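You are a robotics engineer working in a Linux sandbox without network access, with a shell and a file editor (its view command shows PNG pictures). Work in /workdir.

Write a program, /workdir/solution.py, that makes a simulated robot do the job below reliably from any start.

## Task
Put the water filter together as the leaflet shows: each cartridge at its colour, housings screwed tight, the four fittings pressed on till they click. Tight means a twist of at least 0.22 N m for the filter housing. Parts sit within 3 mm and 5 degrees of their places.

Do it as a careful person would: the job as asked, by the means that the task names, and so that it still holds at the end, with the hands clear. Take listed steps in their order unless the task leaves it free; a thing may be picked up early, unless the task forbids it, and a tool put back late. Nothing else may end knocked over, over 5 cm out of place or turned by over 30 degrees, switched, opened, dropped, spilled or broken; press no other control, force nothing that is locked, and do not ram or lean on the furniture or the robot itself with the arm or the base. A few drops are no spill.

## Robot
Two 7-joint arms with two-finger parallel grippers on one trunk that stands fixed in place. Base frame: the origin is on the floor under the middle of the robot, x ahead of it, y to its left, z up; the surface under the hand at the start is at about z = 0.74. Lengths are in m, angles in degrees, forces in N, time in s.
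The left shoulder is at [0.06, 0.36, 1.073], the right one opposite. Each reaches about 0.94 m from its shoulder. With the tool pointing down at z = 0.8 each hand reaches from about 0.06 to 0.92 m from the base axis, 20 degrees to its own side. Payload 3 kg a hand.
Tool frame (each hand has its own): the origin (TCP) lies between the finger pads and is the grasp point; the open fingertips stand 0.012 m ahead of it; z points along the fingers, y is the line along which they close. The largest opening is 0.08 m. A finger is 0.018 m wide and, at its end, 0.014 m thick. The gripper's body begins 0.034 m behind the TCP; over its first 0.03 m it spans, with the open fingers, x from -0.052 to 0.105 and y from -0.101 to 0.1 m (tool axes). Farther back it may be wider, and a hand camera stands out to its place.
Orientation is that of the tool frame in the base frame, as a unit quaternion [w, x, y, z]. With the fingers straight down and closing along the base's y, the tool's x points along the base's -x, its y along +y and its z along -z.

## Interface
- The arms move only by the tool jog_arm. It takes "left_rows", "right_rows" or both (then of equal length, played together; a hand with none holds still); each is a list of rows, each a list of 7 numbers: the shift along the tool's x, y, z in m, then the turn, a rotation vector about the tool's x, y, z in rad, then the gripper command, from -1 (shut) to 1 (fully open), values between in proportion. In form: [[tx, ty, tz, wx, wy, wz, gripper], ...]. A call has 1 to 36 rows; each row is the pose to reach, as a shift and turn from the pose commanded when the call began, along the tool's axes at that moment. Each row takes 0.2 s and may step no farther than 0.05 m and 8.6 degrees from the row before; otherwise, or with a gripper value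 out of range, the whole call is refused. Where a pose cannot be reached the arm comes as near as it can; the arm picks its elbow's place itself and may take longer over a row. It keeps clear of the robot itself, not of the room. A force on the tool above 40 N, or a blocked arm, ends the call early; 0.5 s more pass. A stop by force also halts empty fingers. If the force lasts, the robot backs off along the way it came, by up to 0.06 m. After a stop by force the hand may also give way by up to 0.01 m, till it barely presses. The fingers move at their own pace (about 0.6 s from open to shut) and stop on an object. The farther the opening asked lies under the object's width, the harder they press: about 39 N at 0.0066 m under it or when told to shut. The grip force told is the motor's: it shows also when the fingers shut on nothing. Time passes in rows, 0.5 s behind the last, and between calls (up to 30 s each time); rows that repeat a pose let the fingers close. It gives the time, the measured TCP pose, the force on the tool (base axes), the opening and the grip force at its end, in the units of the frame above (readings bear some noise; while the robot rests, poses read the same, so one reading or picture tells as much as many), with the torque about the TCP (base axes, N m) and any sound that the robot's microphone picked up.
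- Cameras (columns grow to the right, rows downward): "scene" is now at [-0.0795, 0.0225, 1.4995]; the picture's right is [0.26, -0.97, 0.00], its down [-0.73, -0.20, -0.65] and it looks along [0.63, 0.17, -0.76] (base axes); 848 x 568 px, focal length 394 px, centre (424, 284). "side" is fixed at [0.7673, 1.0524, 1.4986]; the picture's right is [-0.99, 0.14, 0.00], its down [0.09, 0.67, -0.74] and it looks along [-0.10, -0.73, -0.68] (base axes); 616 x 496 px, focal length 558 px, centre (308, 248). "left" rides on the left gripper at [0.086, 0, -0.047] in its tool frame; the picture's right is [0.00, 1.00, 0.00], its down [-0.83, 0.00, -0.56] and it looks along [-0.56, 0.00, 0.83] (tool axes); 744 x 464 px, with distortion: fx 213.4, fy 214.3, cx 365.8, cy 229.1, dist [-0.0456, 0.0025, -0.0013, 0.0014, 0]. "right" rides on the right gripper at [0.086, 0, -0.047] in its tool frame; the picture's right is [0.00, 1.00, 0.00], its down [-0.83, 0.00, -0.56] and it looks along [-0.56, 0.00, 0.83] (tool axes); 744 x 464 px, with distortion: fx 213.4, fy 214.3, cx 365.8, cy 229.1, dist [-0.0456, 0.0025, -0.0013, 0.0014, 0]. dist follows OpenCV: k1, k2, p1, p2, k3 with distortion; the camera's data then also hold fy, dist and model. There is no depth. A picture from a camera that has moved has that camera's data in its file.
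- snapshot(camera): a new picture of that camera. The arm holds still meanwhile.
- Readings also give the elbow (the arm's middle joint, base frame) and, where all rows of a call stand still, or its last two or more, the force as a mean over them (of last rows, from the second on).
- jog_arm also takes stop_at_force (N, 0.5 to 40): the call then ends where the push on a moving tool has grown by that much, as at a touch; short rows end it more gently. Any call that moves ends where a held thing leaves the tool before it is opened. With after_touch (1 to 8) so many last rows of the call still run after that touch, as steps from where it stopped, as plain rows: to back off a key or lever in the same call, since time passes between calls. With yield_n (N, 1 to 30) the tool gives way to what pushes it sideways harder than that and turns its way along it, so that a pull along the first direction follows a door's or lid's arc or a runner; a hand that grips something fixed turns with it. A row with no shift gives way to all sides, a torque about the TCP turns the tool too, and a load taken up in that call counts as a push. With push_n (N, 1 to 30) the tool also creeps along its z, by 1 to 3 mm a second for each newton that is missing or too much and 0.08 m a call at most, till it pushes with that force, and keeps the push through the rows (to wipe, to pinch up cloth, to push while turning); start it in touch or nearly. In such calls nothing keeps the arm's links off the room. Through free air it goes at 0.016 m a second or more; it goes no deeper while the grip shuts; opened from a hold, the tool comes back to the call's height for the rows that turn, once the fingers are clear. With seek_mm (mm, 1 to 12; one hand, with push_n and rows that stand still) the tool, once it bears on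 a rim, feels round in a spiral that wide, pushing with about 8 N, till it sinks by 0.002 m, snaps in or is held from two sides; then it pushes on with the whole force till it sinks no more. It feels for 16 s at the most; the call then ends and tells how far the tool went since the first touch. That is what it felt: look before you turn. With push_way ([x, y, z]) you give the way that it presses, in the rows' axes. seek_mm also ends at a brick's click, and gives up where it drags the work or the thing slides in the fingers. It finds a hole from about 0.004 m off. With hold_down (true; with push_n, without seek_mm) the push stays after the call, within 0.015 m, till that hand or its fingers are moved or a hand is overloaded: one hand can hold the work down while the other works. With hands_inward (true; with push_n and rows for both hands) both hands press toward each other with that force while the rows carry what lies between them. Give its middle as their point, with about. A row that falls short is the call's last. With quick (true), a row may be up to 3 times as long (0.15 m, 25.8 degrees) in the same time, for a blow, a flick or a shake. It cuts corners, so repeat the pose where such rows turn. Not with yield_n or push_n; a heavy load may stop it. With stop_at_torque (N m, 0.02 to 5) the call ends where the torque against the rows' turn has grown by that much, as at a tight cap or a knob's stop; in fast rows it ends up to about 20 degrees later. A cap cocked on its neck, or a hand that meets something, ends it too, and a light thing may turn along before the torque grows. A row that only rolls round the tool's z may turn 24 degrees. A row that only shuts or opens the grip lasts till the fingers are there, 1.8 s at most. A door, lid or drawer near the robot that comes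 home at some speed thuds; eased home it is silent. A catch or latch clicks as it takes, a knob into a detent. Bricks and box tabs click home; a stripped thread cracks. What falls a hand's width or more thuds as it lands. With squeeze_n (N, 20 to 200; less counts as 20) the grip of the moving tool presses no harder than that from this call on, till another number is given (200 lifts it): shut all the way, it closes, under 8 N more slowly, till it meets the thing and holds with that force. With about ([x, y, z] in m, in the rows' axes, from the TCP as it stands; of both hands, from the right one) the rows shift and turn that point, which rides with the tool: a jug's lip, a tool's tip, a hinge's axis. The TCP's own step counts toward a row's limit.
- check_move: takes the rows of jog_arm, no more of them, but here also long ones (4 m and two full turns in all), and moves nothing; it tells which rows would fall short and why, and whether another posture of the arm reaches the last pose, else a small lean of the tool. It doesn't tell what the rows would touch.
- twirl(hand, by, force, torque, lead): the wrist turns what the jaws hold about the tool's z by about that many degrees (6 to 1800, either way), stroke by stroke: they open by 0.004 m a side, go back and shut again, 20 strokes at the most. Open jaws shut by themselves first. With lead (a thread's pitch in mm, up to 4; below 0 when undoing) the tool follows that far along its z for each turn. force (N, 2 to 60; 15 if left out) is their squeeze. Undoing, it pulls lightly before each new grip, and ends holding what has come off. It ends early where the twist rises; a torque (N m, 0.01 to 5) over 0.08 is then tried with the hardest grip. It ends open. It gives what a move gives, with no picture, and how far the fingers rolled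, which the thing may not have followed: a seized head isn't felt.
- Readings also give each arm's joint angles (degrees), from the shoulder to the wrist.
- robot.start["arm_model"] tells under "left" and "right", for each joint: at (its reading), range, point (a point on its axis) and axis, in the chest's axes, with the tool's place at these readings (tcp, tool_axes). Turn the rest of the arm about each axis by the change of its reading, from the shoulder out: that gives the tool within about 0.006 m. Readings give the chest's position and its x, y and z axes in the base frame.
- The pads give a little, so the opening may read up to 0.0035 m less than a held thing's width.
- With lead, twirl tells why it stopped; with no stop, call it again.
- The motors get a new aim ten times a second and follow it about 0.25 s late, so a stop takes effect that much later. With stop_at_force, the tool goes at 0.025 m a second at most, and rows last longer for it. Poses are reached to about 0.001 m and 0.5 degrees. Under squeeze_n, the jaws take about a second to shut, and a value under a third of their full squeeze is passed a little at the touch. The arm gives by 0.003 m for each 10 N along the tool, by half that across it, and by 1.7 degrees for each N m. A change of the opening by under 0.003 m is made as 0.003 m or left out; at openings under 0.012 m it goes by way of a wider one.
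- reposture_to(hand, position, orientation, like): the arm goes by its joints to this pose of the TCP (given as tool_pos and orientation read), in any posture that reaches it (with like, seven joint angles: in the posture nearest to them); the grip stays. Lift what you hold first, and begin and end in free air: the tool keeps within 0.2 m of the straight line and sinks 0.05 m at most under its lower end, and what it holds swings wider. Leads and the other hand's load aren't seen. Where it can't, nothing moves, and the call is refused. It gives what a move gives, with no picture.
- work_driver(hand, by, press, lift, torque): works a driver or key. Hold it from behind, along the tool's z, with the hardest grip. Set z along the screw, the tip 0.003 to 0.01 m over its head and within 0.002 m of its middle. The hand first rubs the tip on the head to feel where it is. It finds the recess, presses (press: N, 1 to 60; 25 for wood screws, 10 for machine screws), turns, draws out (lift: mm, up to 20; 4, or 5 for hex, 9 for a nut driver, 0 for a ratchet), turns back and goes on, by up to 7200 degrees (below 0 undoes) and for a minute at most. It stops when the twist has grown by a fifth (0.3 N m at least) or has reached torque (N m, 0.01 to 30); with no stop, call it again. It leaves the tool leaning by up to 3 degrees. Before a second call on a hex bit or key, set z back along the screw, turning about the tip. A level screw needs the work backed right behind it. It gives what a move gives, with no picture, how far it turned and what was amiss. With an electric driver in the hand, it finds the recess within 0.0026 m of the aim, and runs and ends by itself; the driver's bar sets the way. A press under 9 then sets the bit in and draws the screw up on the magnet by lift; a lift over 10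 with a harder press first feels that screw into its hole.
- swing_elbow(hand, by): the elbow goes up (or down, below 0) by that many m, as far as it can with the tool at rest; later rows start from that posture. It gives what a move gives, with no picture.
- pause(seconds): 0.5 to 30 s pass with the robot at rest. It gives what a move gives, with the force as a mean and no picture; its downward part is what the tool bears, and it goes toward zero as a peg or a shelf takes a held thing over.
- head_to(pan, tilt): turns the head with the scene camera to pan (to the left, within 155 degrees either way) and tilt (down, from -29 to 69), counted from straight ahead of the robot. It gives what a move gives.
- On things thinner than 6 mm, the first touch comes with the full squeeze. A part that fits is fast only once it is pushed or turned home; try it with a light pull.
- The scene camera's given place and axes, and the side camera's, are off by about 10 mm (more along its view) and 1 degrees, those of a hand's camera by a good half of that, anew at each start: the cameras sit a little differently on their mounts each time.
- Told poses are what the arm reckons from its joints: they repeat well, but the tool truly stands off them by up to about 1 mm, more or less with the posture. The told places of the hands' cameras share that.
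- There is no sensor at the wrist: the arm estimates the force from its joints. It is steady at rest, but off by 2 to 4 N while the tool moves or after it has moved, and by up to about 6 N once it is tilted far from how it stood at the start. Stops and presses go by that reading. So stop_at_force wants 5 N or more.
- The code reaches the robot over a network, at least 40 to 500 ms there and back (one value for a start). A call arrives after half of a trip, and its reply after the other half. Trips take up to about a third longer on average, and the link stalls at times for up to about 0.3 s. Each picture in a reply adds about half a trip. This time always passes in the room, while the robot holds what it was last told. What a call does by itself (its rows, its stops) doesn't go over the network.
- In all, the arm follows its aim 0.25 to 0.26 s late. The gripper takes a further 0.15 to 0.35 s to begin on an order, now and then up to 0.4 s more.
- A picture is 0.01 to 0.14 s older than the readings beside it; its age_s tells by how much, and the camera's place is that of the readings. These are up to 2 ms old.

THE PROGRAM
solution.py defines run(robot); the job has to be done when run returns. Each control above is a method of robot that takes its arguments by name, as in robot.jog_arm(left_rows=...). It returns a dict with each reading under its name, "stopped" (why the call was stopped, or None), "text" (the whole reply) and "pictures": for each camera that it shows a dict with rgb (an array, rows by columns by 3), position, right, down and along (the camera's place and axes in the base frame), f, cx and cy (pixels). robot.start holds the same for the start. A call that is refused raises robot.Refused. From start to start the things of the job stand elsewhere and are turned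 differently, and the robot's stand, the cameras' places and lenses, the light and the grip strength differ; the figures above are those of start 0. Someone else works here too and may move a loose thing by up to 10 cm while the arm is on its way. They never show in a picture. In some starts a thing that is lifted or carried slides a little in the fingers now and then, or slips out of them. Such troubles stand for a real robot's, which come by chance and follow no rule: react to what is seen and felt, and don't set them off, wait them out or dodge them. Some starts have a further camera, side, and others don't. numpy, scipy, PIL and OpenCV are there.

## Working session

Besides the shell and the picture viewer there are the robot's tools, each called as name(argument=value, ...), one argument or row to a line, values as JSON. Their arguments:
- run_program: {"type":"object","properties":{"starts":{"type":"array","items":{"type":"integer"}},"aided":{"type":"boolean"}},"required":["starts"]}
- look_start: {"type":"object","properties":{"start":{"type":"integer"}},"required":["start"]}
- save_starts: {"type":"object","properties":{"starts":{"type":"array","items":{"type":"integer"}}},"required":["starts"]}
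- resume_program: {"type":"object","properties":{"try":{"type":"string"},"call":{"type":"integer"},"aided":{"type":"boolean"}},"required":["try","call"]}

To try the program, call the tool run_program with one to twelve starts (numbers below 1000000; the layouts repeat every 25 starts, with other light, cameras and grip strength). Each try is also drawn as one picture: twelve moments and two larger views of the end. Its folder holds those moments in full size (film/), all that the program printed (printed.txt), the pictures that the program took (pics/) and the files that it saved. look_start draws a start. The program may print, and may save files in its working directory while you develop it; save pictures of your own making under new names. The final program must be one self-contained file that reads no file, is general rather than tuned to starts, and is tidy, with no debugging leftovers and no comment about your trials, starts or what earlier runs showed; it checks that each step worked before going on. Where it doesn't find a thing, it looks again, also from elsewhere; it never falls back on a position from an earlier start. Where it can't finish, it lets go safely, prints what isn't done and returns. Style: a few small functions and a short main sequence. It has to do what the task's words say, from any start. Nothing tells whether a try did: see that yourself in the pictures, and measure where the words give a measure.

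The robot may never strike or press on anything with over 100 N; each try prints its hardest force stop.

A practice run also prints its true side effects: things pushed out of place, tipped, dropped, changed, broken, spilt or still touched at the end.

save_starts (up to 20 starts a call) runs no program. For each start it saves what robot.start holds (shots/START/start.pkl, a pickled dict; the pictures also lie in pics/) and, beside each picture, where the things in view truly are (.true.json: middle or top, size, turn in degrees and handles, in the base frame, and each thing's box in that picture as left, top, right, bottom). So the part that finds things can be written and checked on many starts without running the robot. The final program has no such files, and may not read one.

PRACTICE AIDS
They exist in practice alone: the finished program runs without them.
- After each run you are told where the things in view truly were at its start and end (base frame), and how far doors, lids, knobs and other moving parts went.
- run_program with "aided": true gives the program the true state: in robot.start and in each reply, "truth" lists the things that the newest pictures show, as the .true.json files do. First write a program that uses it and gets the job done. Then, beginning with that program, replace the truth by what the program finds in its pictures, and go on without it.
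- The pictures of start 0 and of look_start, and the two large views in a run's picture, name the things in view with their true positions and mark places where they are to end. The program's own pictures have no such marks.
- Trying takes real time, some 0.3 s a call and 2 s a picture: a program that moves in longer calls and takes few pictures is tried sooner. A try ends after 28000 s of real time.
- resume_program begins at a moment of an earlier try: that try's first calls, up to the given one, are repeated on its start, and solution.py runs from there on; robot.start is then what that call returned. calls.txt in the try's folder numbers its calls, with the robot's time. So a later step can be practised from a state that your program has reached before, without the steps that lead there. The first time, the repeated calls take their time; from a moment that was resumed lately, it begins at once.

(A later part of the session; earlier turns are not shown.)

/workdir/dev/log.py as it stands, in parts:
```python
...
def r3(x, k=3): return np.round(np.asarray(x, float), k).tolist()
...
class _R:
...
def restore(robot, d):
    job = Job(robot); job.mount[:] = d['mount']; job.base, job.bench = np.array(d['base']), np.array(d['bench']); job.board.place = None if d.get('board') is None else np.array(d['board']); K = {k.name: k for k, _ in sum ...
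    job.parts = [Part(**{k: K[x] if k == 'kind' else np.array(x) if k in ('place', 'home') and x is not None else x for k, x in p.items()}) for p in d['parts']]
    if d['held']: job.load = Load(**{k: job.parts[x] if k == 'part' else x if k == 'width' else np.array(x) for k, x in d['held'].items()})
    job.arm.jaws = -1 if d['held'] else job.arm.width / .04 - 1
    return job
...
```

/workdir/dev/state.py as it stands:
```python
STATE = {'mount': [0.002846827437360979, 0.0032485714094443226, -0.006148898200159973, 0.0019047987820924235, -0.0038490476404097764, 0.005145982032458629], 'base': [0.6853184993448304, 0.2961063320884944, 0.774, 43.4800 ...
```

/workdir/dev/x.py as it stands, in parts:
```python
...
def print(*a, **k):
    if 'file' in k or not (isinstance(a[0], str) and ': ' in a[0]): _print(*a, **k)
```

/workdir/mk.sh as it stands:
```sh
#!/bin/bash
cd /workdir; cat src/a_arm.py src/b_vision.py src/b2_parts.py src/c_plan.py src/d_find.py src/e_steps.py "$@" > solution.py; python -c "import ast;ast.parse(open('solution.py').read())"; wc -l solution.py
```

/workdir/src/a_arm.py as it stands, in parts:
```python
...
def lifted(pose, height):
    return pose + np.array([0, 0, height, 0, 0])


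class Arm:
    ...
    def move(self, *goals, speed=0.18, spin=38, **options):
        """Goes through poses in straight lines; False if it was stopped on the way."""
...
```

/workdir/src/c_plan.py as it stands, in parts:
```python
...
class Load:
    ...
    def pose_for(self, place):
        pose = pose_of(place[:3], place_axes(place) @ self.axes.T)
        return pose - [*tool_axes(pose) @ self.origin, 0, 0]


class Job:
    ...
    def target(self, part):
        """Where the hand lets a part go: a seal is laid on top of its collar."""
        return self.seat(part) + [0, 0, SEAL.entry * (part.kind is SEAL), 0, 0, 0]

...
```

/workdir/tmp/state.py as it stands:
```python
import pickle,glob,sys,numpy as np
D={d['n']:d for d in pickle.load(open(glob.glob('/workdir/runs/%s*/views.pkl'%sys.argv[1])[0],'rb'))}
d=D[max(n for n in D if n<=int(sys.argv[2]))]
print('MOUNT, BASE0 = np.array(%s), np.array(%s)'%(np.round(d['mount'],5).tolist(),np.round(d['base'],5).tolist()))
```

```bash
cd /workdir && cat src/e_steps.py; cat dev/log.py dev/drop.py dev/x.py
```

```text
# ---------------------------------------------------------------- taking and putting

# Offsets (ahead, sideways) at which a seat is felt for; a part is known less well along the jaws than between them.
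FEELERS = sorted(itertools.product(np.arange(-5, 6) * 0.0015, np.arange(-2, 3) * 0.0013),
                 key=lambda offset: np.hypot(offset[0], 1.7 * offset[1]))


def approach(job, part):
    """Comes down over a part, looking on the way; searches or plans anew if it is not where it was."""
    for _ in range(5):
        known, searched = part.place, part.lost
        if part.lost and part.touched:
            hunt(job, part)
        elif part.lost:
            survey(job, [])  # its neighbours may have been moved with it
        sure = searched and np.linalg.norm((part.place - known)[:3]) < 0.004
        way, known = plan(job, part), part.place
        job.arm.jaws = (way.grip[5] + part.kind.play) / 0.04 - 1
        for height in (0.11, 0.045):
            travel(job, lifted(way.pick(part), height))
            view = job.look()
            seen = follow(job, part, view) or sure
            shift = np.linalg.norm((part.place - known)[:4] * [1, 1, 1, 0.0005])
            part.lost = not seen or (shift > 0.02 and not part.touched)
            if part.lost or shift > 0.008:
                break
            for other in job.loose(part):
                if height > 0.1 and not other.kind.rest and np.linalg.norm((other.place - known)[:2]) < 0.2:
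                    follow(job, other, view)
        else:
            return way
    raise Trouble("it does not stay in one place")


def take(job, part, way):
    """Grips a part and lifts it clear."""
    arm, pose = job.arm, way.pick(part)
    arm.go(lifted(pose, 0.035))
    if arm.move(lifted(pose, 0.004), speed=0.025, stop_at_force=8):
        arm.move(lifted(pose, -0.003 * (part.kind is SEAL)), speed=0.006, stop_at_force=8)
    if arm.position[2] > pose[2] + 0.0025:
        raise Trouble("the fingers met something")
    origin, axes = in_hand(way.grip)
    origin += (pose[:3] - arm.position) @ arm.axes * [1, 0, 1]
    if abs(arm.grip(0, squeeze_n=20 if part.kind is SEAL else 200) - way.grip[5]) > 0.003:
        raise Trouble("the grip missed")
    part.place = part.kind.spun(part.place, way.pick_turn)
    job.load, part.touched = Load(part, origin, axes, arm.width), True
    arm.go(lifted(pose, 0.02), speed=0.03)


def align(job, part, way):
    """Carries the load low to the front of the base, then over where it goes; gives the pose that it has there."""
    def goal():
        return job.load.pose_for(way.put(job, part))

    def settled():
        view = job.look()
        if way.spot is not None and part.kind.stemmed:
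            sight(job, job.board, [uncovered(job, view)], [job.board.place])
        return sight_load(job, view) & (not on_base or view.eye[2] < job.base[2] + 0.04 or sight_base(job, view))

    on_base = way.put(job, part)[2] > job.base[2] - 0.001
    if on_base and part.kind is not SEAL:
        porch = goal() + [*(0.1 - part.seat[1]) * heading(job.base[3] + 90), 0, 0]
        porch[2] = safe_heights(job, porch[None])[0]
        travel(job, porch)
        settled()
    for _ in range(5):
        travel(job, lifted(goal(), 0.014 + (part.kind.entry if way.spot is None else 0.014) * (part.kind is not SEAL)))
        if settled():
            return goal()
    raise Trouble("it does not come into line")


def press(arm, pose, force, speed=0.008):
    """Pushes down on a pose till the force is there; gives the height that is left over it."""
    arm.move(lifted(pose, -0.004 - force / 1500), speed=speed, stop_at_force=force)
    if not arm.stopped:
        arm.go(lifted(pose, 0.002))
    elif "force" not in arm.stopped:
        raise Trouble(arm.stopped)
    return arm.position[2] - pose[2]


def feel_in(arm, home, force, slack):
    """Lowers the load till it is within the slack of home, trying round the spot where it meets a rim."""
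    for ahead, side in FEELERS:
        pose = home + np.r_[ahead * heading(home[3]) + side * heading(home[3] + 90), 0, 0]
        arm.go(lifted(pose, 0.019), speed=0.05)
        if press(arm, pose, force, 0.012) < slack:
            return pose
        arm.go(lifted(arm.pose, 0.019 + home[2] - arm.position[2]), speed=0.05)
    raise Trouble("it does not go in")


def let_go(job, play=RELEASE, rise=0.04):
    job.arm.grip(job.arm.width + play)
    if job.load:
        job.load.part.place, job.load = job.load.place(job.arm), None
    job.arm.go(lifted(job.arm.pose, rise), speed=0.08)


def set_down(job, place):
    """Lowers the load to a place where it stands or lies by itself, and lets it go."""
    part = job.load.part
    feel_in(job.arm, job.load.pose_for(place), 8, 0.008 if part.kind.stemmed and upright(place) else 0.02)
    let_go(job, 0.01)
    part.place = place


def back_off(job, part):
    """After a mishap: puts back what the hand still holds, or lets go and rises, and the part has to be found anew."""
    arm, load = job.arm, job.load
    if load and "left the tool" not in (arm.stopped or "") and arm.width > 0.002:
        with contextlib.suppress(Trouble):
            arm.go(lifted(arm.pose, 0.02), speed=0.05)
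            travel(job, lifted(load.pose_for(part.place), 0.03))
            return set_down(job, part.place)
    part.lost = True
    with contextlib.suppress(Trouble):
        let_go(job, 0.01 + (max(load.width - arm.width, 0) if load else 0), 0.06)


# ---------------------------------------------------------------- the leaflet's steps

def sight_seal(job, part):
    """How the seal lies on its collar."""
    job.arm.go(job.over_base([*part.seat[:2], 0.046, -90, 0]))
    view = job.look()
    sight_base(job, view)
    views, seat = [view.without(view.fingers)], job.seat(part)
    places = [refine(views, SEAL.shape, seat + [0, 0, height, 0, 0, 0], [0.004, 0.004, 0.004, 0, 10, 10],
                     (12, 8, 6, 4, 2, 1.5, 1.5)) for height in (0.002, 0.012)]
    scores = support(views, SEAL.shape, places)
    place = places[scores.argmax()]
    if scores.max() < 0.15 or np.linalg.norm((place - seat)[:2]) > 0.01:
        raise Trouble("it is not on its collar")
    return place


def fit_seal(job, part, home):
    """Lays the seal on its collar, levels it and strips it down with the fingertips."""
    arm = job.arm
    arm.move(home, speed=0.012, stop_at_force=8)
    let_go(job, SEAL.play, 0.025)
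    arm.jaws = 0.042 / 0.04 - 1
    ring = sight_seal(job, part)
    for _ in range(4):
        turn = wrapped(2 * (bearing(ring[4:]) - job.base[3] + 90)) / 2 * (tilt_of(ring) > 3)
        pose = job.over_base([*part.seat[:2], 0.0163, np.clip(turn, -58, 58) - 90, 0])
        for width, height in ((0.042, 0.01), (0.051, 0)):
            arm.go(lifted(pose, 0.028))
            arm.grip(width)
            left = press(arm, lifted(pose, height), 32, 0.01)
        arm.go(lifted(pose, 0.028))
        ring = sight_seal(job, part)
        if left < 0.0018 and ring[2] < job.seat(part)[2] + 0.002 and tilt_of(ring) < 4:
            return
    raise Trouble("it does not go down the collar")


def fit_cartridge(job, part, home):
    feel_in(job.arm, home, 32, 0.004)
    let_go(job, 0.01)


def fit_housing(job, part, home):
    job.arm.move(lifted(home, 0.02), speed=0.025, stop_at_force=8)
    feel_in(job.arm, home, 8, 0.0135)
    let_go(job, 0.013, 0.012)


def stroke(job, part, spin):
    """Turns a housing on as far as the hand can between its neighbours; True if it is too tight to turn."""
    arm, start = job.arm, job.over_base([*part.seat[:2], 0.096, -32, 0])
    arm.grip(0.068)
    arm.go(start, spin=110, quick=True)
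    if abs(arm.grip(0) - HOUSING.grips[0][5]) > 0.003:
        raise Trouble("the grip missed")
    arm.move(arm.pose - [0, 0, 0, 116, 0], spin=spin, push_n=10, stop_at_torque=0.5)
    return bool(arm.stopped) and wrapped(start[3] - arm.pose[3]) < 6


def tighten(job, part):
    """Screws a housing down till the twist is there. One that has missed its thread is drawn up till that catches."""
    job.arm.grip(0.068)
    travel(job, job.over_base([*part.seat[:2], 0.1, -32, 0]))
    tight = any(stroke(job, part, 100 if count < 6 else 28) for count in range(12))
    if not tight:
        job.arm.move(lifted(job.arm.pose, 0.012), speed=0.004, stop_at_force=8)
    elif not part.seat[0]:
        draw_nearer(job)
    let_go(job, 0.012, 0.04 if tight else 0.012)
    return tight


def draw_nearer(job):
    """Slides the base a little towards the shoulder by its middle housing: fitting the elbow takes a long reach."""
    arm = job.arm
    arm.grip(0.068)
    arm.go(job.over_base([0, 0, 0.085, -90, 0]))
    arm.grip(0)
    shift = 0.028 * heading(bearing(arm.shoulder - job.base[:3]))
    arm.go(arm.pose + [*shift, 0, 0], speed=0.02)
    arm.go(arm.pose - [*shift / 28, 0, 0])
    job.base = job.base + [*shift * 26 / 28, 0, 0, 0]


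def fit_fitting(job, part, home):
    """Presses a fitting in till it clicks; where the fingers come down too far for that, it grips higher."""
    arm = job.arm
    arm.clicked = False
    pose = feel_in(arm, home, 8, 0.008)
    outward = np.r_[heading(bearing(pose[:3] - arm.shoulder)), 0, 0]
    for slants in ((0.0015, 0), (0.0015, 0.003), (0.0015, -0.0015)):
        for slant in slants:
            press(arm, pose + slant * outward, 33)
            if arm.clicked:
                return let_go(job)
        arm.grip(arm.width + RELEASE)
        arm.go(lifted(pose, arm.position[2] - pose[2] + 0.004))
        arm.grip(0)
    raise Trouble("it does not click")


FITTERS = {SEAL: fit_seal, HOUSING: fit_housing, **dict.fromkeys(CARTRIDGES.values(), fit_cartridge),
           **dict.fromkeys(FITTINGS, fit_fitting)}


def face_base(job, part):
    """Looks from the front where the base now stands."""
    travel(job, job.over_base([0.8 * part.seat[0], 0.07, 0.15, -90, 0]))
    view = job.look()
    sight_base(job, view)
    return view


def confirm(job, part):
    """Whether the part is seen in its seat, from the front or else from other sides."""
    views = itertools.chain([face_base(job, part)], views_round(job, job.seat(part), 0.21, 2))
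    return any(match(job, part.kind, [view], job.seat(part))[0] > part.kind.least for view in views)


def bring(job, part):
    """Carries a part to its seat, or to a place on the way there; True once it sits in its seat."""
    way = approach(job, part)
    take(job, part, way)
    home = align(job, part, way)
    if way.spot is not None:
        return set_down(job, way.put(job, part))
    FITTERS[part.kind](job, part, home)
    part.fitted = True
    if part.kind not in (SEAL, HOUSING) and not confirm(job, part):
        part.fitted = False
        raise Trouble("it is not in its seat")
    return True


def persist(job, step, part):
    """Repeats a step till it has worked, and backs off after each mishap."""
    for _ in range(8):
        try:
            if step(job, part):
                return
        except Trouble as trouble:
            print(f"{part.kind.name}: {trouble}")
            back_off(job, part)
            face_base(job, part)
    raise Trouble(f"the {part.kind.name} could not be fitted")


def install(job, part):
    persist(job, bring, part)
    if part.kind is HOUSING:
        persist(job, tighten, part)
        face_base(job, part)
    part.done = True


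def in_order(job):
    """The parts step by step, each with its seat; within a step, those in front go first."""
    for step in map(list, LEAFLET):
        while step:
            kinds, front = [kind for kind, _ in step], placed(np.array([-0.1, 0.3, 0]), job.base)
            part = min((part for part in job.parts if part.kind in kinds and not part.seat),
                       key=lambda part: np.linalg.norm(part.place[:3] - front))
            _, part.seat = step.pop(kinds.index(part.kind))
            yield part


def run(robot):
    other, job = Arm(robot, "right"), Job(robot)
    try:
        other.move(lifted(other.pose, 0.08))
        other.move(np.array([0.35, -0.4, 1.15, 0, 0]))
        survey(job, calibrate(job))
        for part in in_order(job):
            install(job, part)
    except Trouble as trouble:
        print(f"Stopped: {trouble}. Not done:", ", ".join(part.kind.name for part in job.parts if not part.done))
    with contextlib.suppress(Trouble):
        travel(job, OVERVIEWS[0])

# ================= development logging (not part of the final program)
import pickle, functools, traceback, time
np.set_printoptions(precision=4, suppress=True, linewidth=200)
_L = open('log.txt', 'w'); _V = open('views.pkl', 'wb'); _S = dict(n=0, snaps=[], truth=None, job=None, clock=0, seen={}, part=None)
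def log(*a): print('%4d %4.0f' % (_S['n'], _S['clock']), *a, file=_L, flush=True)
def r3(x, k=3): return np.round(np.asarray(x, float), k).tolist()
def pl(p): return '[%.4f %.4f %.4f %.0f %.0f %.0f]' % tuple(p)
class _R:
    def __init__(s, r): s.r, s.start, s.Refused = r, r.start, r.Refused
    def __getattr__(s, k):
        def f(**kw):
            o = getattr(s.r, k)(**kw); _S['n'] += 1; _S['clock'] = o.get('clock', _S['clock']); _S['last'] = o
            h = [l for l in o.get('text', '').splitlines() if l.startswith('heard')]
            st = (o.get('stopped') or '').split('hand): ')[-1]
            if h or (st and not ('stop_at_force' in kw and 'changed' in st) and 'torque' not in st): log('  !!', {a: b for a, b in kw.items() if 'rows' not in a}, st[:40], h, r3(o.get('left_tool_pos', [])), o.get('left_ft_force'), o.get('left_gripper_width'))
            return o
        return f
NAMES = {'seal': 'housing seal', 'housing': 'filter housing', 'yellow cartridge': 'sediment', 'black cartridge': 'carbon', 'green cartridge': 'mineral', 'base': 'filter base'}
CEN = {'elbow': [.0055, 0, .018], 'spout': [.0165, 0, .054], 'base': [-.004, 0, -.009], 'seal': [0, 0, 0], 'housing': [0, 0, .054], 'stopper': [0, 0, .0135], 'knob': [0, 0, .0095]}
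def true_of(kind, p):
    T = [t for t in _S['truth'] or [] if NAMES.get(kind.name, kind.name) in t['name']]
    if not T: return ''
    c = placed(np.array(CEN.get(kind.name, [0, 0, .045])), p)
    t = min(T, key=lambda t: np.linalg.norm(t['centre'] - c))
    return 'err %s%s tilt %s' % (r3((c - t['centre']) * 1000, 1), ' yaw %.1f' % wrapped(p[3] - t['yaw'] - (180 if kind is BASE else 270)) if kind.keyed else '', t['tilt'])
_look = Job.look
def _look2(job):
    v = _look(job); o = _S['last']; _S['job'] = job; _S['truth'] = o.get('truth'); v.n = _S['n']; P = _S['part']
    pickle.dump(dict(o['pictures']['left'], rgb=cv2.imencode('.png', o['pictures']['left']['rgb'])[1], board=job.board.place, n=_S['n'], tool=(job.arm.position, job.arm.axes), w=job.arm.width, truth=o.get('truth'), mount=job.mount.copy(), base=job.base, bench=job.bench, part=P and P.kind.name,
                            place=P and P.place, load=job.load.place(job.arm) if job.load else None,
                            parts=[dict(vars(p), kind=p.kind.name) for p in job.parts], held=job.load and dict(vars(job.load), part=job.parts.index(job.load.part))), _V); _V.flush()
    for t in o.get('truth') or []:
        old = _S['seen'].setdefault(t['name'], [])
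        if not any(np.linalg.norm(np.array(t['centre']) - c) < .004 for c in old):
            if len(old) >= (3 if 'housing' in t['name'] else 1) and not (P and P.touched and not P.lost and NAMES.get(P.kind.name, P.kind.name) in t['name']):
                log('MOVED', t['name'], t['centre'], t['yaw'], t['tilt'], 'from', min(old, key=lambda c: np.linalg.norm(np.array(t['centre']) - c)))
            old.append(t['centre'])
    return v
Job.look = _look2
def wrap(name, after=None, before=None):
    f = globals()[name]
    @functools.wraps(f)
    def g(*a, **k):
        if before: before(*a, **k)
        t = time.process_time(); r = f(*a, **k); _S['dt'] = time.process_time() - t
        if after: after(r, *a, **k)
        return r
    globals()[name] = g
    for k in FITTERS:
        if FITTERS[k] is f: FITTERS[k] = g
def _sup(views, kind, p, **k): return r3([support([v.without(v.fingers)], kind.shape_at(p), p, **k)[0] for v in views][-3:], 2)
wrap('calibrate', lambda r, job: log('calibrated', job.mount, pl(job.base), true_of(BASE, job.base), _sup(r, BASE, job.base)))
def _sight(r, job, part, views, guesses, any_posture=False):
    p = part.place if r else guesses[0] if len(guesses) else None
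    if p is None: return log('  sight', part.kind.name, 'NONE')
    if part.kind.rest or part is _S['part'] or not r or not _S['part']: log('  sight', part.kind.name, 'ok' if r else 'NO', pl(p), _sup(views, part.kind, p), true_of(part.kind, p) if part.kind is not BOARD else '')
wrap('sight', _sight)
wrap('follow_spout', lambda r, job, part, v, port: log('  spout', r, port, pl(part.place), _sup([v], SPOUT, part.place), true_of(SPOUT, part.place)))
wrap('confirm', lambda r, job, part: log('  confirm', r, true_of(part.kind, job.seat(part))))
wrap('sight_base', lambda r, job, v: log('  base', 'ok' if r else 'SHIFTED', r3(job.base[:4], 4), _sup([uncovered(job, v)], BASE, job.base, least_seen=.3), true_of(BASE, job.base)))
wrap('plan', lambda r, job, part: log('  plan', r3(r.grip), 'pick', r3(r.pick(part)[3:], 0), r.spot is not None and pl(r.spot), 'swing %.0f' % r.pick_turn if part.kind.keyed else '', '%.0fs' % _S['dt']))
wrap('press', lambda r, arm, pose, force, *a: log('  press', force, 'left %.1f' % (r * 1000)))
wrap('feel_in', lambda r, arm, home, *a: np.abs(r - home).max() > 1e-5 and log('  felt at', r3([1000 * (r - home)[:3] @ heading(home[3] + t) for t in (0, 90)], 1)))
wrap('survey', None, lambda *a: log('SURVEY'))
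wrap('take', lambda r, job, part, way: log('  taken', job.load.width, job.arm.width, 'dz %.1f' % (1000 * (job.load.origin - in_hand(way.grip)[0])[2])))
wrap('tighten', lambda r, *a: log('  tight', r, _S.pop('turn', 0)))
wrap('sight_seal', lambda r, job, part: log('  ring', r3((r - job.seat(part))[:3] * 1000, 1), r3(r[4:], 0), true_of(SEAL, r)))
wrap('sight_load', lambda r, job, v: log('  load', 'ok' if r else 'SLID', _S['before'], job.arm.width, '' if r else pl(job.load.place(job.arm)) + true_of(job.load.part.kind, job.load.place(job.arm))),
     lambda job, v: _S.update(before=(r3(support([v], job.load.part.kind.shape, job.load.place(job.arm), least_seen=.4), 2), true_of(job.load.part.kind, job.load.place(job.arm)))))
wrap('hunt', lambda r, job, part: log('  found', pl(part.place), '%.0fs' % _S['dt']), lambda job, part: log('HUNT', part.kind.name))
wrap('back_off', None, lambda job, part: log('TROUBLE', traceback.format_exc().splitlines()[-1][:70]))
wrap('find_base', None, lambda job: log('FIND BASE'))
wrap('install', None, lambda job, part: (_S.update(part=part), log('=====', part.kind.name, part.seat)))
_install = install
def install(job, part):
    if part.kind.name.split()[-1] in SKIP: return
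    try: _install(job, part)
    except Trouble as t: log('GIVEN UP', t); print(part.kind.name, t); part.lost = True; GO_ON or _raise(t)
SKIP = (); GO_ON = False
def _raise(t): raise t
_move = Arm.move
def _move2(arm, *g, **k):
    a = arm.pose; r = _move(arm, *g, **k)
    if 'push_n' in k: _S['turn'] = round(_S.get('turn', 0) + wrapped(a[3] - arm.pose[3]))
    if 'push_n' in k and (k['spin'] < 50 or not r): log('  stroke %.1f z %.4f' % (wrapped(a[3] - arm.pose[3]), arm.position[2]), r, _S['last']['left_ft_torque'][2])
    return r
Arm.move = _move2
_run = run
def restore(robot, d):
    job = Job(robot); job.mount[:] = d['mount']; job.base, job.bench = np.array(d['base']), np.array(d['bench']); job.board.place = None if d.get('board') is None else np.array(d['board']); K = {k.name: k for k, _ in sum(LEAFLET,[])}
    job.parts = [Part(**{k: K[x] if k == 'kind' else np.array(x) if k in ('place', 'home') and x is not None else x for k, x in p.items()}) for p in d['parts']]
    if d['held']: job.load = Load(**{k: job.parts[x] if k == 'part' else x if k == 'width' else np.array(x) for k, x in d['held'].items()})
    job.arm.jaws = -1 if d['held'] else job.arm.width / .04 - 1
    return job
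def run(robot):
    try: _run(_R(robot))
    except Exception: log(traceback.format_exc()); print(traceback.format_exc()[-200:])
    if _S['job']: print('fitted', sum(p.fitted for p in _S['job'].parts))


# ---- dev only: lets parts fall on purpose to try the recovery
_rng = None; _align = align; _play = Arm.play
def align(job, part, way):
    global _rng
    _rng = _rng or np.random.default_rng(int(abs(job.bench[0]) * 1e7) + SEED)
    if not hasattr(part, 'dropped'):
        part.dropped = _rng.random() < DROP.get(part.kind.name.split()[-1], 0)
        _S['drop'] = int(_rng.integers(1, 30 if part.kind is SEAL else 45)) if part.dropped else None
    try: r = _align(job, part, way)
    except Trouble: _S['drop'] = None; raise
    if _S.get('drop'): _S['drop'] = 1; job.arm.go(job.arm.pose)
    return r
def _play2(arm, poses, **k):
    n = _S.get('drop')
    if n and n > len(poses): _S['drop'] = n - len(poses)
    elif n:
        _S['drop'] = None; poses = (list(poses) + [poses[-1]] * 4)[:n + 4]
        rows = [arm.row(p) for p in poses]
        for row in rows[n - 1:]: row[6] = (arm.width + .012) / .04 - 1
        arm.read(arm.robot.jog_arm(left_rows=rows)); arm.aim, arm.aim_axes = arm.position, arm.axes
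        _play(arm, [arm.pose]); log('DROPPED at', r3(arm.position)); arm.stopped = 'emulated: left the tool'; return
    _play(arm, poses, **k)
Arm.play = _play2
GO_ON = True; SEED = 1
DROP = {'seal': .6, 'cartridge': .45, 'housing': .45, 'stopper': .5, 'elbow': .35, 'knob': .5, 'spout': .5}
_print = print
def print(*a, **k):
    if 'file' in k or not (isinstance(a[0], str) and ': ' in a[0]): _print(*a, **k)
```

```bash
cd /workdir && ls runs | tail -20; cat lg.sh lf.sh tmp/mkres.py; cat dev/x4.py; awk '$1>=270 && $1<=330' runs/038_start33/log.txt | cut -c1-200 | head -50; sed -n 295,312p runs/038_start33/calls.txt | cut -c1-250
```

```text
034_start14
035_start14
036_start14
037_start0
037_start23
037_start30
037_start36
037_start7
037_start9
038_start26
038_start27
038_start28
038_start33
038_start35
038_start37
038_start40
038_start42
039_start28
040_start28
041_start28
#!/bin/bash
sed -E 's/np.int64//g; s/, / /g; s/ +/ /g; s/stop_at_//; s/cartridge/cart/' /workdir/runs/$1*/log.txt | cut -c1-${2:-150}
#!/bin/bash
# condensed log from a section on: lf.sh RUN PATTERN [width]
./lg.sh $1 ${3:-160} | awk -v p="$2" '$0~p{f=1} f' | awk '/ press 8/{if(s=="") s=$1" press8:"; s=s" "$NF; next} {if(s!=""){print s}; s=""; print} END{if(s!="")print s}' | grep -v 'MOVED.*board'
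"""mkres.py RUN N -> dev/state.py holding the job state at snapshot N"""
import sys,pickle,glob,numpy as np
exec(open('/workdir/tmp/lib2.py').read()); D=loadrun(sys.argv[1])
d=D[int(sys.argv[2])]
def cv(x):
    if isinstance(x,np.ndarray): return x.tolist()
    if isinstance(x,dict): return {k:cv(v) for k,v in x.items()}
    if isinstance(x,(list,tuple)): return [cv(v) for v in x]
    if isinstance(x,np.generic): return x.item()
    return x
open('/workdir/dev/state.py','w').write('\nSTATE = %r\n'%cv({k:d.get(k) for k in('mount','base','bench','parts','held','board')}))

def run(robot):
    robot = _R(robot); arm = Arm(robot, "left"); arm.jaws = arm.width / .04 - 1
    print([l for l in robot.start['text'].splitlines() if not l.startswith(('right', 'chest', 'head'))])
    for p in ([.7309, .5748, .9, -149.5, 20], [.7309, .5748, .83, -149.5, 20]):
        arm.move(np.array(p))
        print([l for l in _S['last']['text'].splitlines() if l.startswith(('left_j', 'left_t', 'left_e', 'left h', 'left j'))])
 271  420   load ok ([0.32], 'err [0.1, -0.9, 0.6] tilt 0') 0.0368 
 271  420   base ok [0.6857, 0.2901, 0.774, 53.1411] [0.33] err [-0.7, -0.1, 0.0] yaw 0.1 tilt 0
 274  423   load ok ([0.36], 'err [0.7, 0.2, 0.9] tilt 0') 0.0368 
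 274  423   base ok [0.6854, 0.2896, 0.774, 53.1555] [0.53] err [-1.0, -0.6, 0.0] yaw 0.2 tilt 0
 276  429   press 32 left 0.6
 282  435   base ok [0.6854, 0.2899, 0.774, 53.0702] [0.54] err [-1.0, -0.3, 0.0] yaw 0.1 tilt 0
 282  435   confirm True err [-1.6, -0.1, 0.0] tilt 0
 282  435 ===== green cartridge [-0.088, 0, 0, 0]
 282  435   plan [0.0, 50.0, -0.005, 0.0, 0.083, 0.038] pick [-10.0, 50.0] False  1s
 285  440   sight green cartridge ok [0.9451 0.5134 0.7400 0 0 0] [0.59] err [0.1, -0.6, 0.0] tilt 0
 287  441   sight green cartridge ok [0.9449 0.5135 0.7400 0 0 0] [0.65] err [-0.1, -0.5, 0.0] tilt 0
 292  448   taken 0.037 0.037 dz 0.0
 297  456   load ok ([0.6], 'err [-0.3, 0.3, 0.6] tilt 0') 0.037 
 297  456   base ok [0.686, 0.2901, 0.774, 53.4473] [0.26] err [-0.4, -0.1, 0.0] yaw 0.4 tilt 0
 300  460   load ok ([0.56], 'err [-0.1, -0.2, 0.8] tilt 0') 0.037 
 300  460   base ok [0.6855, 0.29, 0.774, 53.4406] [0.52] err [-0.9, -0.2, 0.0] yaw 0.4 tilt 0
 304  463   press 32 left 22.7
 308  467   press 32 left 18.8
 312  471   press 32 left 17.5
 316  474   press 32 left 17.3
 320  478   press 32 left 18.0
 324  481   press 32 left 14.4
 328  485   press 32 left 19.0
295 455.8 s jog_arm
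296 456.5 s jog_arm
297 456.6 s snapshot
298 458.9 s jog_arm
299 459.6 s jog_arm
300 459.7 s snapshot
301 460.8 s jog_arm
302 461.9 s jog_arm
303 462.7 s jog_arm
304 463.4 s jog_arm
305 464.5 s jog_arm
306 465.3 s jog_arm
307 466.2 s jog_arm
308 467.0 s jog_arm
309 468.0 s jog_arm
310 468.9 s jog_arm
311 469.9 s jog_arm
312 470.6 s jog_arm
```

```bash
cd /workdir && python tmp/mkres.py 038_start33 300 && cat > dev/x5.py <<'E'

def run(robot):
    robot = _R(robot); job = restore(robot, STATE); arm = job.arm
    part = job.load.part
    home = job.load.pose_for(job.target(part))
    def show(tag):
        o = _S['last']; print(tag, 'dz %.1f' % (1000 * (arm.position - home[:3])[2]), r3(1000 * (arm.position - home[:3])[:2], 1), o['left_ft_force'], o['left_ft_torque'], o['left_joint angles'], o['left_elbow'], o['stopped'], [l for l in o['text'].splitlines() if l.startswith(('left h', 'left j', 'heard'))])
    print(r3(home), r3(job.bench))
    for h in (.026, .022, .019, .016, .012):
        arm.move(lifted(home, h), speed=.01); show(h)
        if arm.stopped: break
    for c in ('scene', 'side', 'left'):
        try: robot.snapshot(camera=c)
        except Exception as e: pass
E
./mk.sh dev/log.py dev/state.py dev/x5.py
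```

```text
1478 solution.py
```

resume_program(
  try="038_start33",
  call=300,
  aided=true,
)

```text
start 33: the program crashed; ended at 460 s after 0 calls; force stops 3, the hardest at 49 N; side effects: wf mineral is still touched; picture: runs/042_start33/film.png
truly, at the start (base frame, m): filter base middle [0.684, 0.287, 0.765], turned -127.0 degrees; housing seal middle [0.613, 0.435, 0.758], turned -132.0 degrees; sediment cartridge middle [0.839, 0.497, 0.785], turned -147.0 degrees; housing seal middle [0.56, 0.375, 0.758], turned -132.0 degrees; carbon cartridge middle [0.894, 0.454, 0.785], turned -136.0 degrees; housing seal middle [0.507, 0.315, 0.758], turned -132.0 degrees; mineral cartridge middle [0.945, 0.514, 0.785], turned -128.0 degrees; filter housing middle [0.511, 0.078, 0.794], turned -148.0 degrees; filter housing middle [0.434, 0.235, 0.794], turned -146.0 degrees; filter housing middle [0.365, 0.051, 0.794], turned -168.0 degrees; spout middle [0.818, 0.624, 0.801], turned -141.0 degrees; tap knob middle [0.702, 0.506, 0.758], turned -141.0 degrees; inlet elbow middle [0.78, 0.576, 0.766], turned -141.0 degrees; drain stopper middle [0.74, 0.537, 0.762], turned -141.0 degrees; feeder leaflet middle [0.651, -0.015, 0.873], turned 45.0 degrees; seal board middle [0.56, 0.375, 0.749], turned -131.0 degrees
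truly, at the end (base frame, m): filter base middle [0.684, 0.287, 0.765], turned -127.0 degrees; housing seal middle [0.687, 0.29, 0.776], turned -141.0 degrees; sediment cartridge middle [0.632, 0.483, 0.759], turned 49.0 degrees; housing seal middle [0.74, 0.36, 0.776], turned -102.0 degrees; carbon cartridge middle [0.687, 0.29, 0.819], turned -176.0 degrees; housing seal middle [0.634, 0.22, 0.776], turned -102.0 degrees; mineral cartridge middle [0.634, 0.22, 0.852], turned -148.0 degrees; filter housing middle [0.47, 0.0, 0.794], turned -150.0 degrees; filter housing middle [0.434, 0.235, 0.794], turned -146.0 degrees; filter housing middle [0.365, 0.051, 0.794], turned -168.0 degrees; spout middle [0.818, 0.624, 0.801], turned -141.0 degrees; tap knob middle [0.701, 0.506, 0.758], turned -141.0 degrees; inlet elbow middle [0.78, 0.576, 0.766], turned -141.0 degrees; drain stopper middle [0.74, 0.537, 0.762], turned -141.0 degrees; seal board middle [0.559, 0.373, 0.749], turned -132.0 degrees; feeder leaflet middle [0.651, -0.015, 0.873], turned 45.0 degrees
Traceback (most recent call last):
  File "solution.py", line 1467, in run
    robot = _R(robot); job = restore(robot, STATE); arm = job.arm
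                             ~~~~~~~^^^^^^^^^^^^^^
  File "solution.py", line 1454, in restore
    job.parts = [Part(**{k: K[x] if k == 'kind' else np.array(x) if k in ('place', 'home') and x is not None else x for k, x in p.items()}) for p in d['parts']]
                 ~~~~^^^^^^^^^^^^^^^^^^^^^^^^^^^^^^^^^^^^^^^^^^^^^^^^^^^^^^^^^^^^^^^^^^^^^^^^^^^^^^^^^^^^^^^^^^^^^^^^^^^^^^^^^^^^^^^^^^^^^^
TypeError: Part.__init__() got an unexpected keyword argument 'dropped'
```

```bash
cd /workdir && sed -i "s/else x for k, x in p.items()}) for p in d\['parts'\]\]/else x for k, x in p.items() if k != 'dropped'}) for p in d['parts']]/" dev/log.py && ./mk.sh dev/log.py dev/state.py dev/x5.py
```

```text
1478 solution.py
```

resume_program(
  try="038_start33",
  call=300,
  aided=true,
)

```text
start 33: the program ran to its end; ended at 464 s after 8 calls; force stops 0; side effects: wf mineral is still touched; picture: runs/043_start33/film.png
truly, at the start (base frame, m): filter base middle [0.684, 0.287, 0.765], turned -127.0 degrees; housing seal middle [0.613, 0.435, 0.758], turned -132.0 degrees; sediment cartridge middle [0.839, 0.497, 0.785], turned -147.0 degrees; housing seal middle [0.56, 0.375, 0.758], turned -132.0 degrees; carbon cartridge middle [0.894, 0.454, 0.785], turned -136.0 degrees; housing seal middle [0.507, 0.315, 0.758], turned -132.0 degrees; mineral cartridge middle [0.945, 0.514, 0.785], turned -128.0 degrees; filter housing middle [0.511, 0.078, 0.794], turned -148.0 degrees; filter housing middle [0.434, 0.235, 0.794], turned -146.0 degrees; filter housing middle [0.365, 0.051, 0.794], turned -168.0 degrees; spout middle [0.818, 0.624, 0.801], turned -141.0 degrees; tap knob middle [0.702, 0.506, 0.758], turned -141.0 degrees; inlet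 elbow middle [0.78, 0.576, 0.766], turned -141.0 degrees; drain stopper middle [0.74, 0.537, 0.762], turned -141.0 degrees; feeder leaflet middle [0.651, -0.015, 0.873], turned 45.0 degrees; seal board middle [0.56, 0.375, 0.749], turned -131.0 degrees
truly, at the end (base frame, m): filter base middle [0.684, 0.287, 0.765], turned -127.0 degrees; housing seal middle [0.687, 0.29, 0.776], turned -141.0 degrees; sediment cartridge middle [0.632, 0.483, 0.759], turned 49.0 degrees; housing seal middle [0.74, 0.36, 0.776], turned -102.0 degrees; carbon cartridge middle [0.687, 0.29, 0.819], turned -176.0 degrees; housing seal middle [0.634, 0.22, 0.776], turned -102.0 degrees; mineral cartridge middle [0.635, 0.22, 0.853], turned -146.0 degrees; filter housing middle [0.47, 0.0, 0.794], turned -150.0 degrees; filter housing middle [0.434, 0.235, 0.794], turned -146.0 degrees; filter housing middle [0.365, 0.051, 0.794], turned -168.0 degrees; spout middle [0.818, 0.624, 0.801], turned -141.0 degrees; tap knob middle [0.701, 0.506, 0.758], turned -141.0 degrees; inlet elbow middle [0.78, 0.576, 0.766], turned -141.0 degrees; drain stopper middle [0.74, 0.537, 0.762], turned -141.0 degrees; seal board middle [0.559, 0.373, 0.749], turned -132.0 degrees; feeder leaflet middle [0.651, -0.015, 0.873], turned 45.0 degrees
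[0.63, 0.215, 0.857, 53.447, 50.0] [0.686, 0.29, 0.774, 53.079, 0.0, 0.0]
0.026 dz 33.3 [-1.1, 7.2] [2.1, -1.4, -0.3] [0.12, 0.34, 0.11] [-36.4, 36.9, 47.4, 142.0, -0.5, -32.9, -34.8] [0.2851, 0.45, 1.292] None ['left hand out of reach, approached as far as the arm can: row 1 (row 1: joint 6 at its end (1 is at the shoulder); short by 0.001 m and 7.0 degrees)', "left joints allow a turn about the tool's z of: [190.0, -160.0]"]
0.022 dz 33.9 [-0.2, 6.1] [0.9, -0.9, -0.9] [0.14, 0.23, 0.17] [-35.8, 36.7, 47.2, 141.8, 0.3, -33.0, -34.7] [0.2849, 0.4479, 1.2931] None ['left hand out of reach, approached as far as the arm can: row 1 (row 1: joint 6 at its end (1 is at the shoulder); short by 0.001 m and 7.0 degrees)', "left joints allow a turn about the tool's z of: [190.0, -160.0]"]
0.019 dz 33.9 [-0.2, 7.2] [0.1, -0.8, 0.2] [0.35, 0.21, 0.1] [-35.2, 36.0, 46.8, 141.8, 1.3, -32.6, -34.7] [0.284, 0.4449, 1.295] None ['left hand out of reach, approached as far as the arm can: row 1 (row 1: joint 6 at its end (1 is at the shoulder); short by 0.002 m and 7.0 degrees)', "left joints allow a turn about the tool's z of: [190.0, -160.0]"]
0.016 dz 34.7 [0.2, 7.4] [1.0, -0.8, -0.5] [0.3, 0.33, 0.18] [-34.8, 35.7, 46.6, 141.9, 2.0, -32.8, -34.5] [0.283, 0.4419, 1.297] None ['left hand out of reach, approached as far as the arm can: row 1 (row 1: joint 6 at its end (1 is at the shoulder); short by 0.002 m and 7.0 degrees)', "left joints allow a turn about the tool's z of: [190.0, -160.0]"]
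0.012 dz 34.2 [0.3, 6.6] [-0.2, -0.8, -0.8] [0.1, 0.21, 0.15] [-33.6, 35.3, 45.3, 141.7, 0.9, -32.8, -32.9] [0.2841, 0.438, 1.2969] None ['left hand out of reach, approached as far as the arm can: row 1 (row 1: joint 6 at its end (1 is at the shoulder); short by 0.002 m and 6.0 degrees)', "left joints allow a turn about the tool's z of: [190.0, -160.0]"]
```

```bash
cd /workdir && ./mk.sh dev/log.py >/dev/null; cat tmp/k6.py; cat tmp/lib2.py; cat tmp/sub.py; timeout 500 python tmp/k6.py 2>&1 | tail -40
```

```text
exec(open('tmp/lib2.py').read())
S=pickle.load(open('tmp/spout.pkl','rb'))
ARCH=ARCH.copy(); ARCH[0,2]=.036; ARCH[-1,2]=.0803; ARCH[5:,0]+=.0006
A=Shape(stack(("steel", 0.001, 0.0143, 0.0045), ("steel", 0.0143, 0.035, 0.0095)) + pipe("steel", ARCH, 0.0053))
def arc(z,r,a): return [0,0,z]+r*heading(a)
B=Shape(A.cylinders,[("white",arc(.0336,.0095,np.linspace(-40,40,13))),("white",arc(.036,.0073,np.linspace(40,-40,13)))])
ims=[]
for r,ds,f,p in S:
    out=[]
    for shape in (A,B):
        for d in ds:
            d['held'].pop('source',None); job=mkjob(d); v=mk(d); known=d['load']; ah=heading(job.arm.pose[3])
            if shape is A and d is ds[0]: first=(job.load.origin,job.load.axes)
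            job.load.origin,job.load.axes=first; known=job.load.place(job.arm)
            spread=np.array([.004,.0007,.004,8,0])
            steps = np.array(list(itertools.product(np.arange(-4,5)/3, [0], np.arange(-4, 5) / 4, np.arange(-12, 13) / 12,[0])))
            g=slid(known,job.arm,steps*spread); sc=support([v],shape,g,.0012,least_seen=.4)-.003*(steps**2).sum(1)
            ps=[refine([v],shape,x,slid(x,job.arm,np.diag(spread))-x,(3,2,1.5)) for x in g[np.argsort(-sc)[:3]]]
            ss=support([v],shape,ps,least_seen=.4); q=ps[ss.argmax()]
            out.append('%5.1f %5.1f t%.0f s%.2f'%((q-known)[:3]@ah*1000,(q-known)[2]*1000,tilt_of(q),ss.max()))
            if shape is B and r>'033': ims.append(draw(v,[(shape,q)],4,q[:3]+[0,0,.055],150)[:,200:400])
    print(r,' | '.join(out))
sheet(ims,7)
import pickle,glob,time,sys,os,json
os.environ['OPENBLAS_NUM_THREADS']='1'
exec(''.join(open(f).read() for f in sorted(glob.glob('/workdir/src/*.py'),key=lambda f:f.replace('b2','bz'))))
np.set_printoptions(precision=4,suppress=True,linewidth=170)
KINDS={k.name:k for k,_ in sum(LEAFLET,[])}
class FA:
    def __init__(s,d): s.position,s.axes=d['tool']; s.width=d['w']; s.shoulder=np.array([.06,.36,1.073]); s.aim,s.aim_axes=s.position,s.axes
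    unwound=Arm.unwound; pose=Arm.pose
def mk(d,m=None):
    if d['rgb'].ndim<3: d=dict(d,rgb=cv2.imdecode(d['rgb'],1))
    v=View(d,FA(d),d['mount'].copy() if m is None else m); v.d=d; return v
def loadrun(r):
    f=glob.glob('/workdir/runs/%s*/views.pkl'%r)[0]; f=open(f,'rb'); D={}
    while True:
        try: d=pickle.load(f)
        except Exception: return D
        for d in d if isinstance(d,list) else [d]: D[d['n']]=d
def mkjob(d):
    job=Job.__new__(Job); job.arm=FA(d); job.mount=d['mount']; job.base=d['base']; job.bench=d['bench']; job.table=.74
    job.parts=[Part(**{k:x for k,x in dict(p,kind=KINDS[p['kind']]).items() if k in Part.__dataclass_fields__}) for p in d['parts']]
    job.board=Part(BOARD,d.get('board')); job.load=d['held'] and Load(**{k:x for k,x in dict(d['held'],part=job.parts[d['held']['part']]).items() if k!='source'}); return job
def draw(v,items,k=3,crop=None,size=130):
    im=cv2.resize((v.rgb*(.6+.4*v.free[...,None])).astype(np.uint8)[...,::-1],None,fx=k,fy=k,interpolation=cv2.INTER_CUBIC)
    for o,p in items:
        e,pt=o.outline((v.eye-p[:3])@place_axes(p)); e=placed(e,p); mid,inw=v.normals(e); f,ok=v.trace(e,pt,1.5)
        for q,n,g in zip(mid,inw,ok):
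            P=lambda q:tuple(np.round((q+.5)*k-.5).astype(int).clip(-9999,9999).tolist())
            cv2.circle(im,P(q),1,(0,255,0) if g.any() else (255,0,255),-1)
    if crop is not None:
        c=(v.pixels(np.array(crop))*k).astype(int); s=int(size*k)//2; im=np.pad(im,((s,s),(s,s),(0,0))); c=np.clip(c,0,np.array(im.shape[1::-1])-2*s); im=im[c[1]:c[1]+2*s,c[0]:c[0]+2*s]
    return im[::-1,::-1].copy()
def sheet(ims,cols,f='/workdir/tmp/a.png'):
    ims=list(ims)
    while len(ims)%cols: ims.append(ims[0]*0)
    cv2.imwrite(f,np.vstack([np.hstack(ims[i:i+cols]) for i in range(0,len(ims),cols)]))
def layout(s):
    T={}
    for f in glob.glob(f'/workdir/shots/{s}/pics/*.true.json'):
        for t in json.load(open(f))['things']: T[(t['name'],tuple(t['centre']))]=t
    T=list(T.values()); job=Job.__new__(Job); job.arm=FA(dict(tool=(np.array([.5,.4,1.]),tool_axes(np.zeros(5))),w=.08)); job.table=.74; job.load=None
    b=[t for t in T if t['name']=='filter base'][0]; job.base=job.bench=np.array([*(b['centre'][:2]+.004*heading(b['yaw']+180)[:2]),.774,b['yaw']+180,0,0])
    N={'seal':'housing seal','housing':'filter housing','yellow cartridge':'sediment','black cartridge':'carbon','green cartridge':'mineral'}
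    job.parts=[]
    for k,_ in sum(LEAFLET,[]):
        t=[t for t in T if N.get(k.name,k.name) in t['name']][0]; T.remove(t); yaw=wrapped(t['yaw']+270) if k.keyed else 0
        p=np.array([*(t['centre'][:2]-{'elbow':.0055,'spout':.0165}.get(k.name,0)*heading(yaw)[:2]),.74+k.rest,yaw,0,0]); p=k.standing(p,[yaw])[0]; p[:2]-=.0056*heading(yaw)[:2]*(k is SPOUT); job.parts.append(Part(k,p,p))
    st,el=[q.place for q in job.parts if q.kind in(STOPPER,ELBOW)]; job.board=Part(BOARD,np.r_[(st+el)[:2]/2,.748,bearing(el-st),0,0])
    return job
def sub(f,*pairs):
    f='/workdir/'+f; s=open(f).read()
    for a,b in zip(pairs[::2],pairs[1::2]):
        if isinstance(a,tuple): i=s.index(a[0]); j=s.index(a[1],i); s=s[:i]+b+s[j:]
        else: assert a in s,(f,a); s=s.replace(a,b)
    open(f,'w').write(s)
032_start14   7.0  -2.6 t5 s0.19 |   4.2  -3.0 t4 s0.21 |   5.4  -4.0 t2 s0.33 |   5.9  -2.6 t5 s0.28
032_start21  -7.5  -0.5 t4 s0.23 |  -1.7  -0.7 t1 s0.27 |  15.3  -3.8 t4 s0.25 |  12.8  -1.6 t5 s0.32
037_start0   2.4  -0.9 t1 s0.36 |   2.8  -0.8 t0 s0.41 |   2.5  -0.8 t3 s0.39 |   4.2  -1.2 t1 s0.40
037_start23  -2.5   0.5 t0 s0.39 |  -3.8   1.2 t0 s0.37 |  -0.5  -2.6 t3 s0.44 |  -1.0   1.0 t1 s0.44
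037_start30   3.0  -1.7 t1 s0.37 |   3.1  -2.4 t0 s0.37 |   5.2  -5.2 t2 s0.43 |   4.4  -4.2 t2 s0.41
037_start7   1.3  -0.3 t0 s0.38 |   0.1  -1.4 t2 s0.45 |   2.1  -1.2 t1 s0.46 |   2.5  -1.3 t1 s0.50
038_start27   4.9  -4.1 t2 s0.40 |   5.7  -4.5 t2 s0.43 |   5.6  -4.1 t1 s0.47 |   5.3  -4.1 t2 s0.45
038_start35  -4.3  -1.5 t5 s0.22 |   8.7  -3.4 t3 s0.33 |   7.2  -2.4 t4 s0.33 |   8.5  -6.3 t0 s0.40
038_start37   4.2  -2.7 t5 s0.40 |   3.7  -3.3 t2 s0.36 |   4.9  -2.7 t1 s0.45 |   4.6  -3.5 t2 s0.40
```

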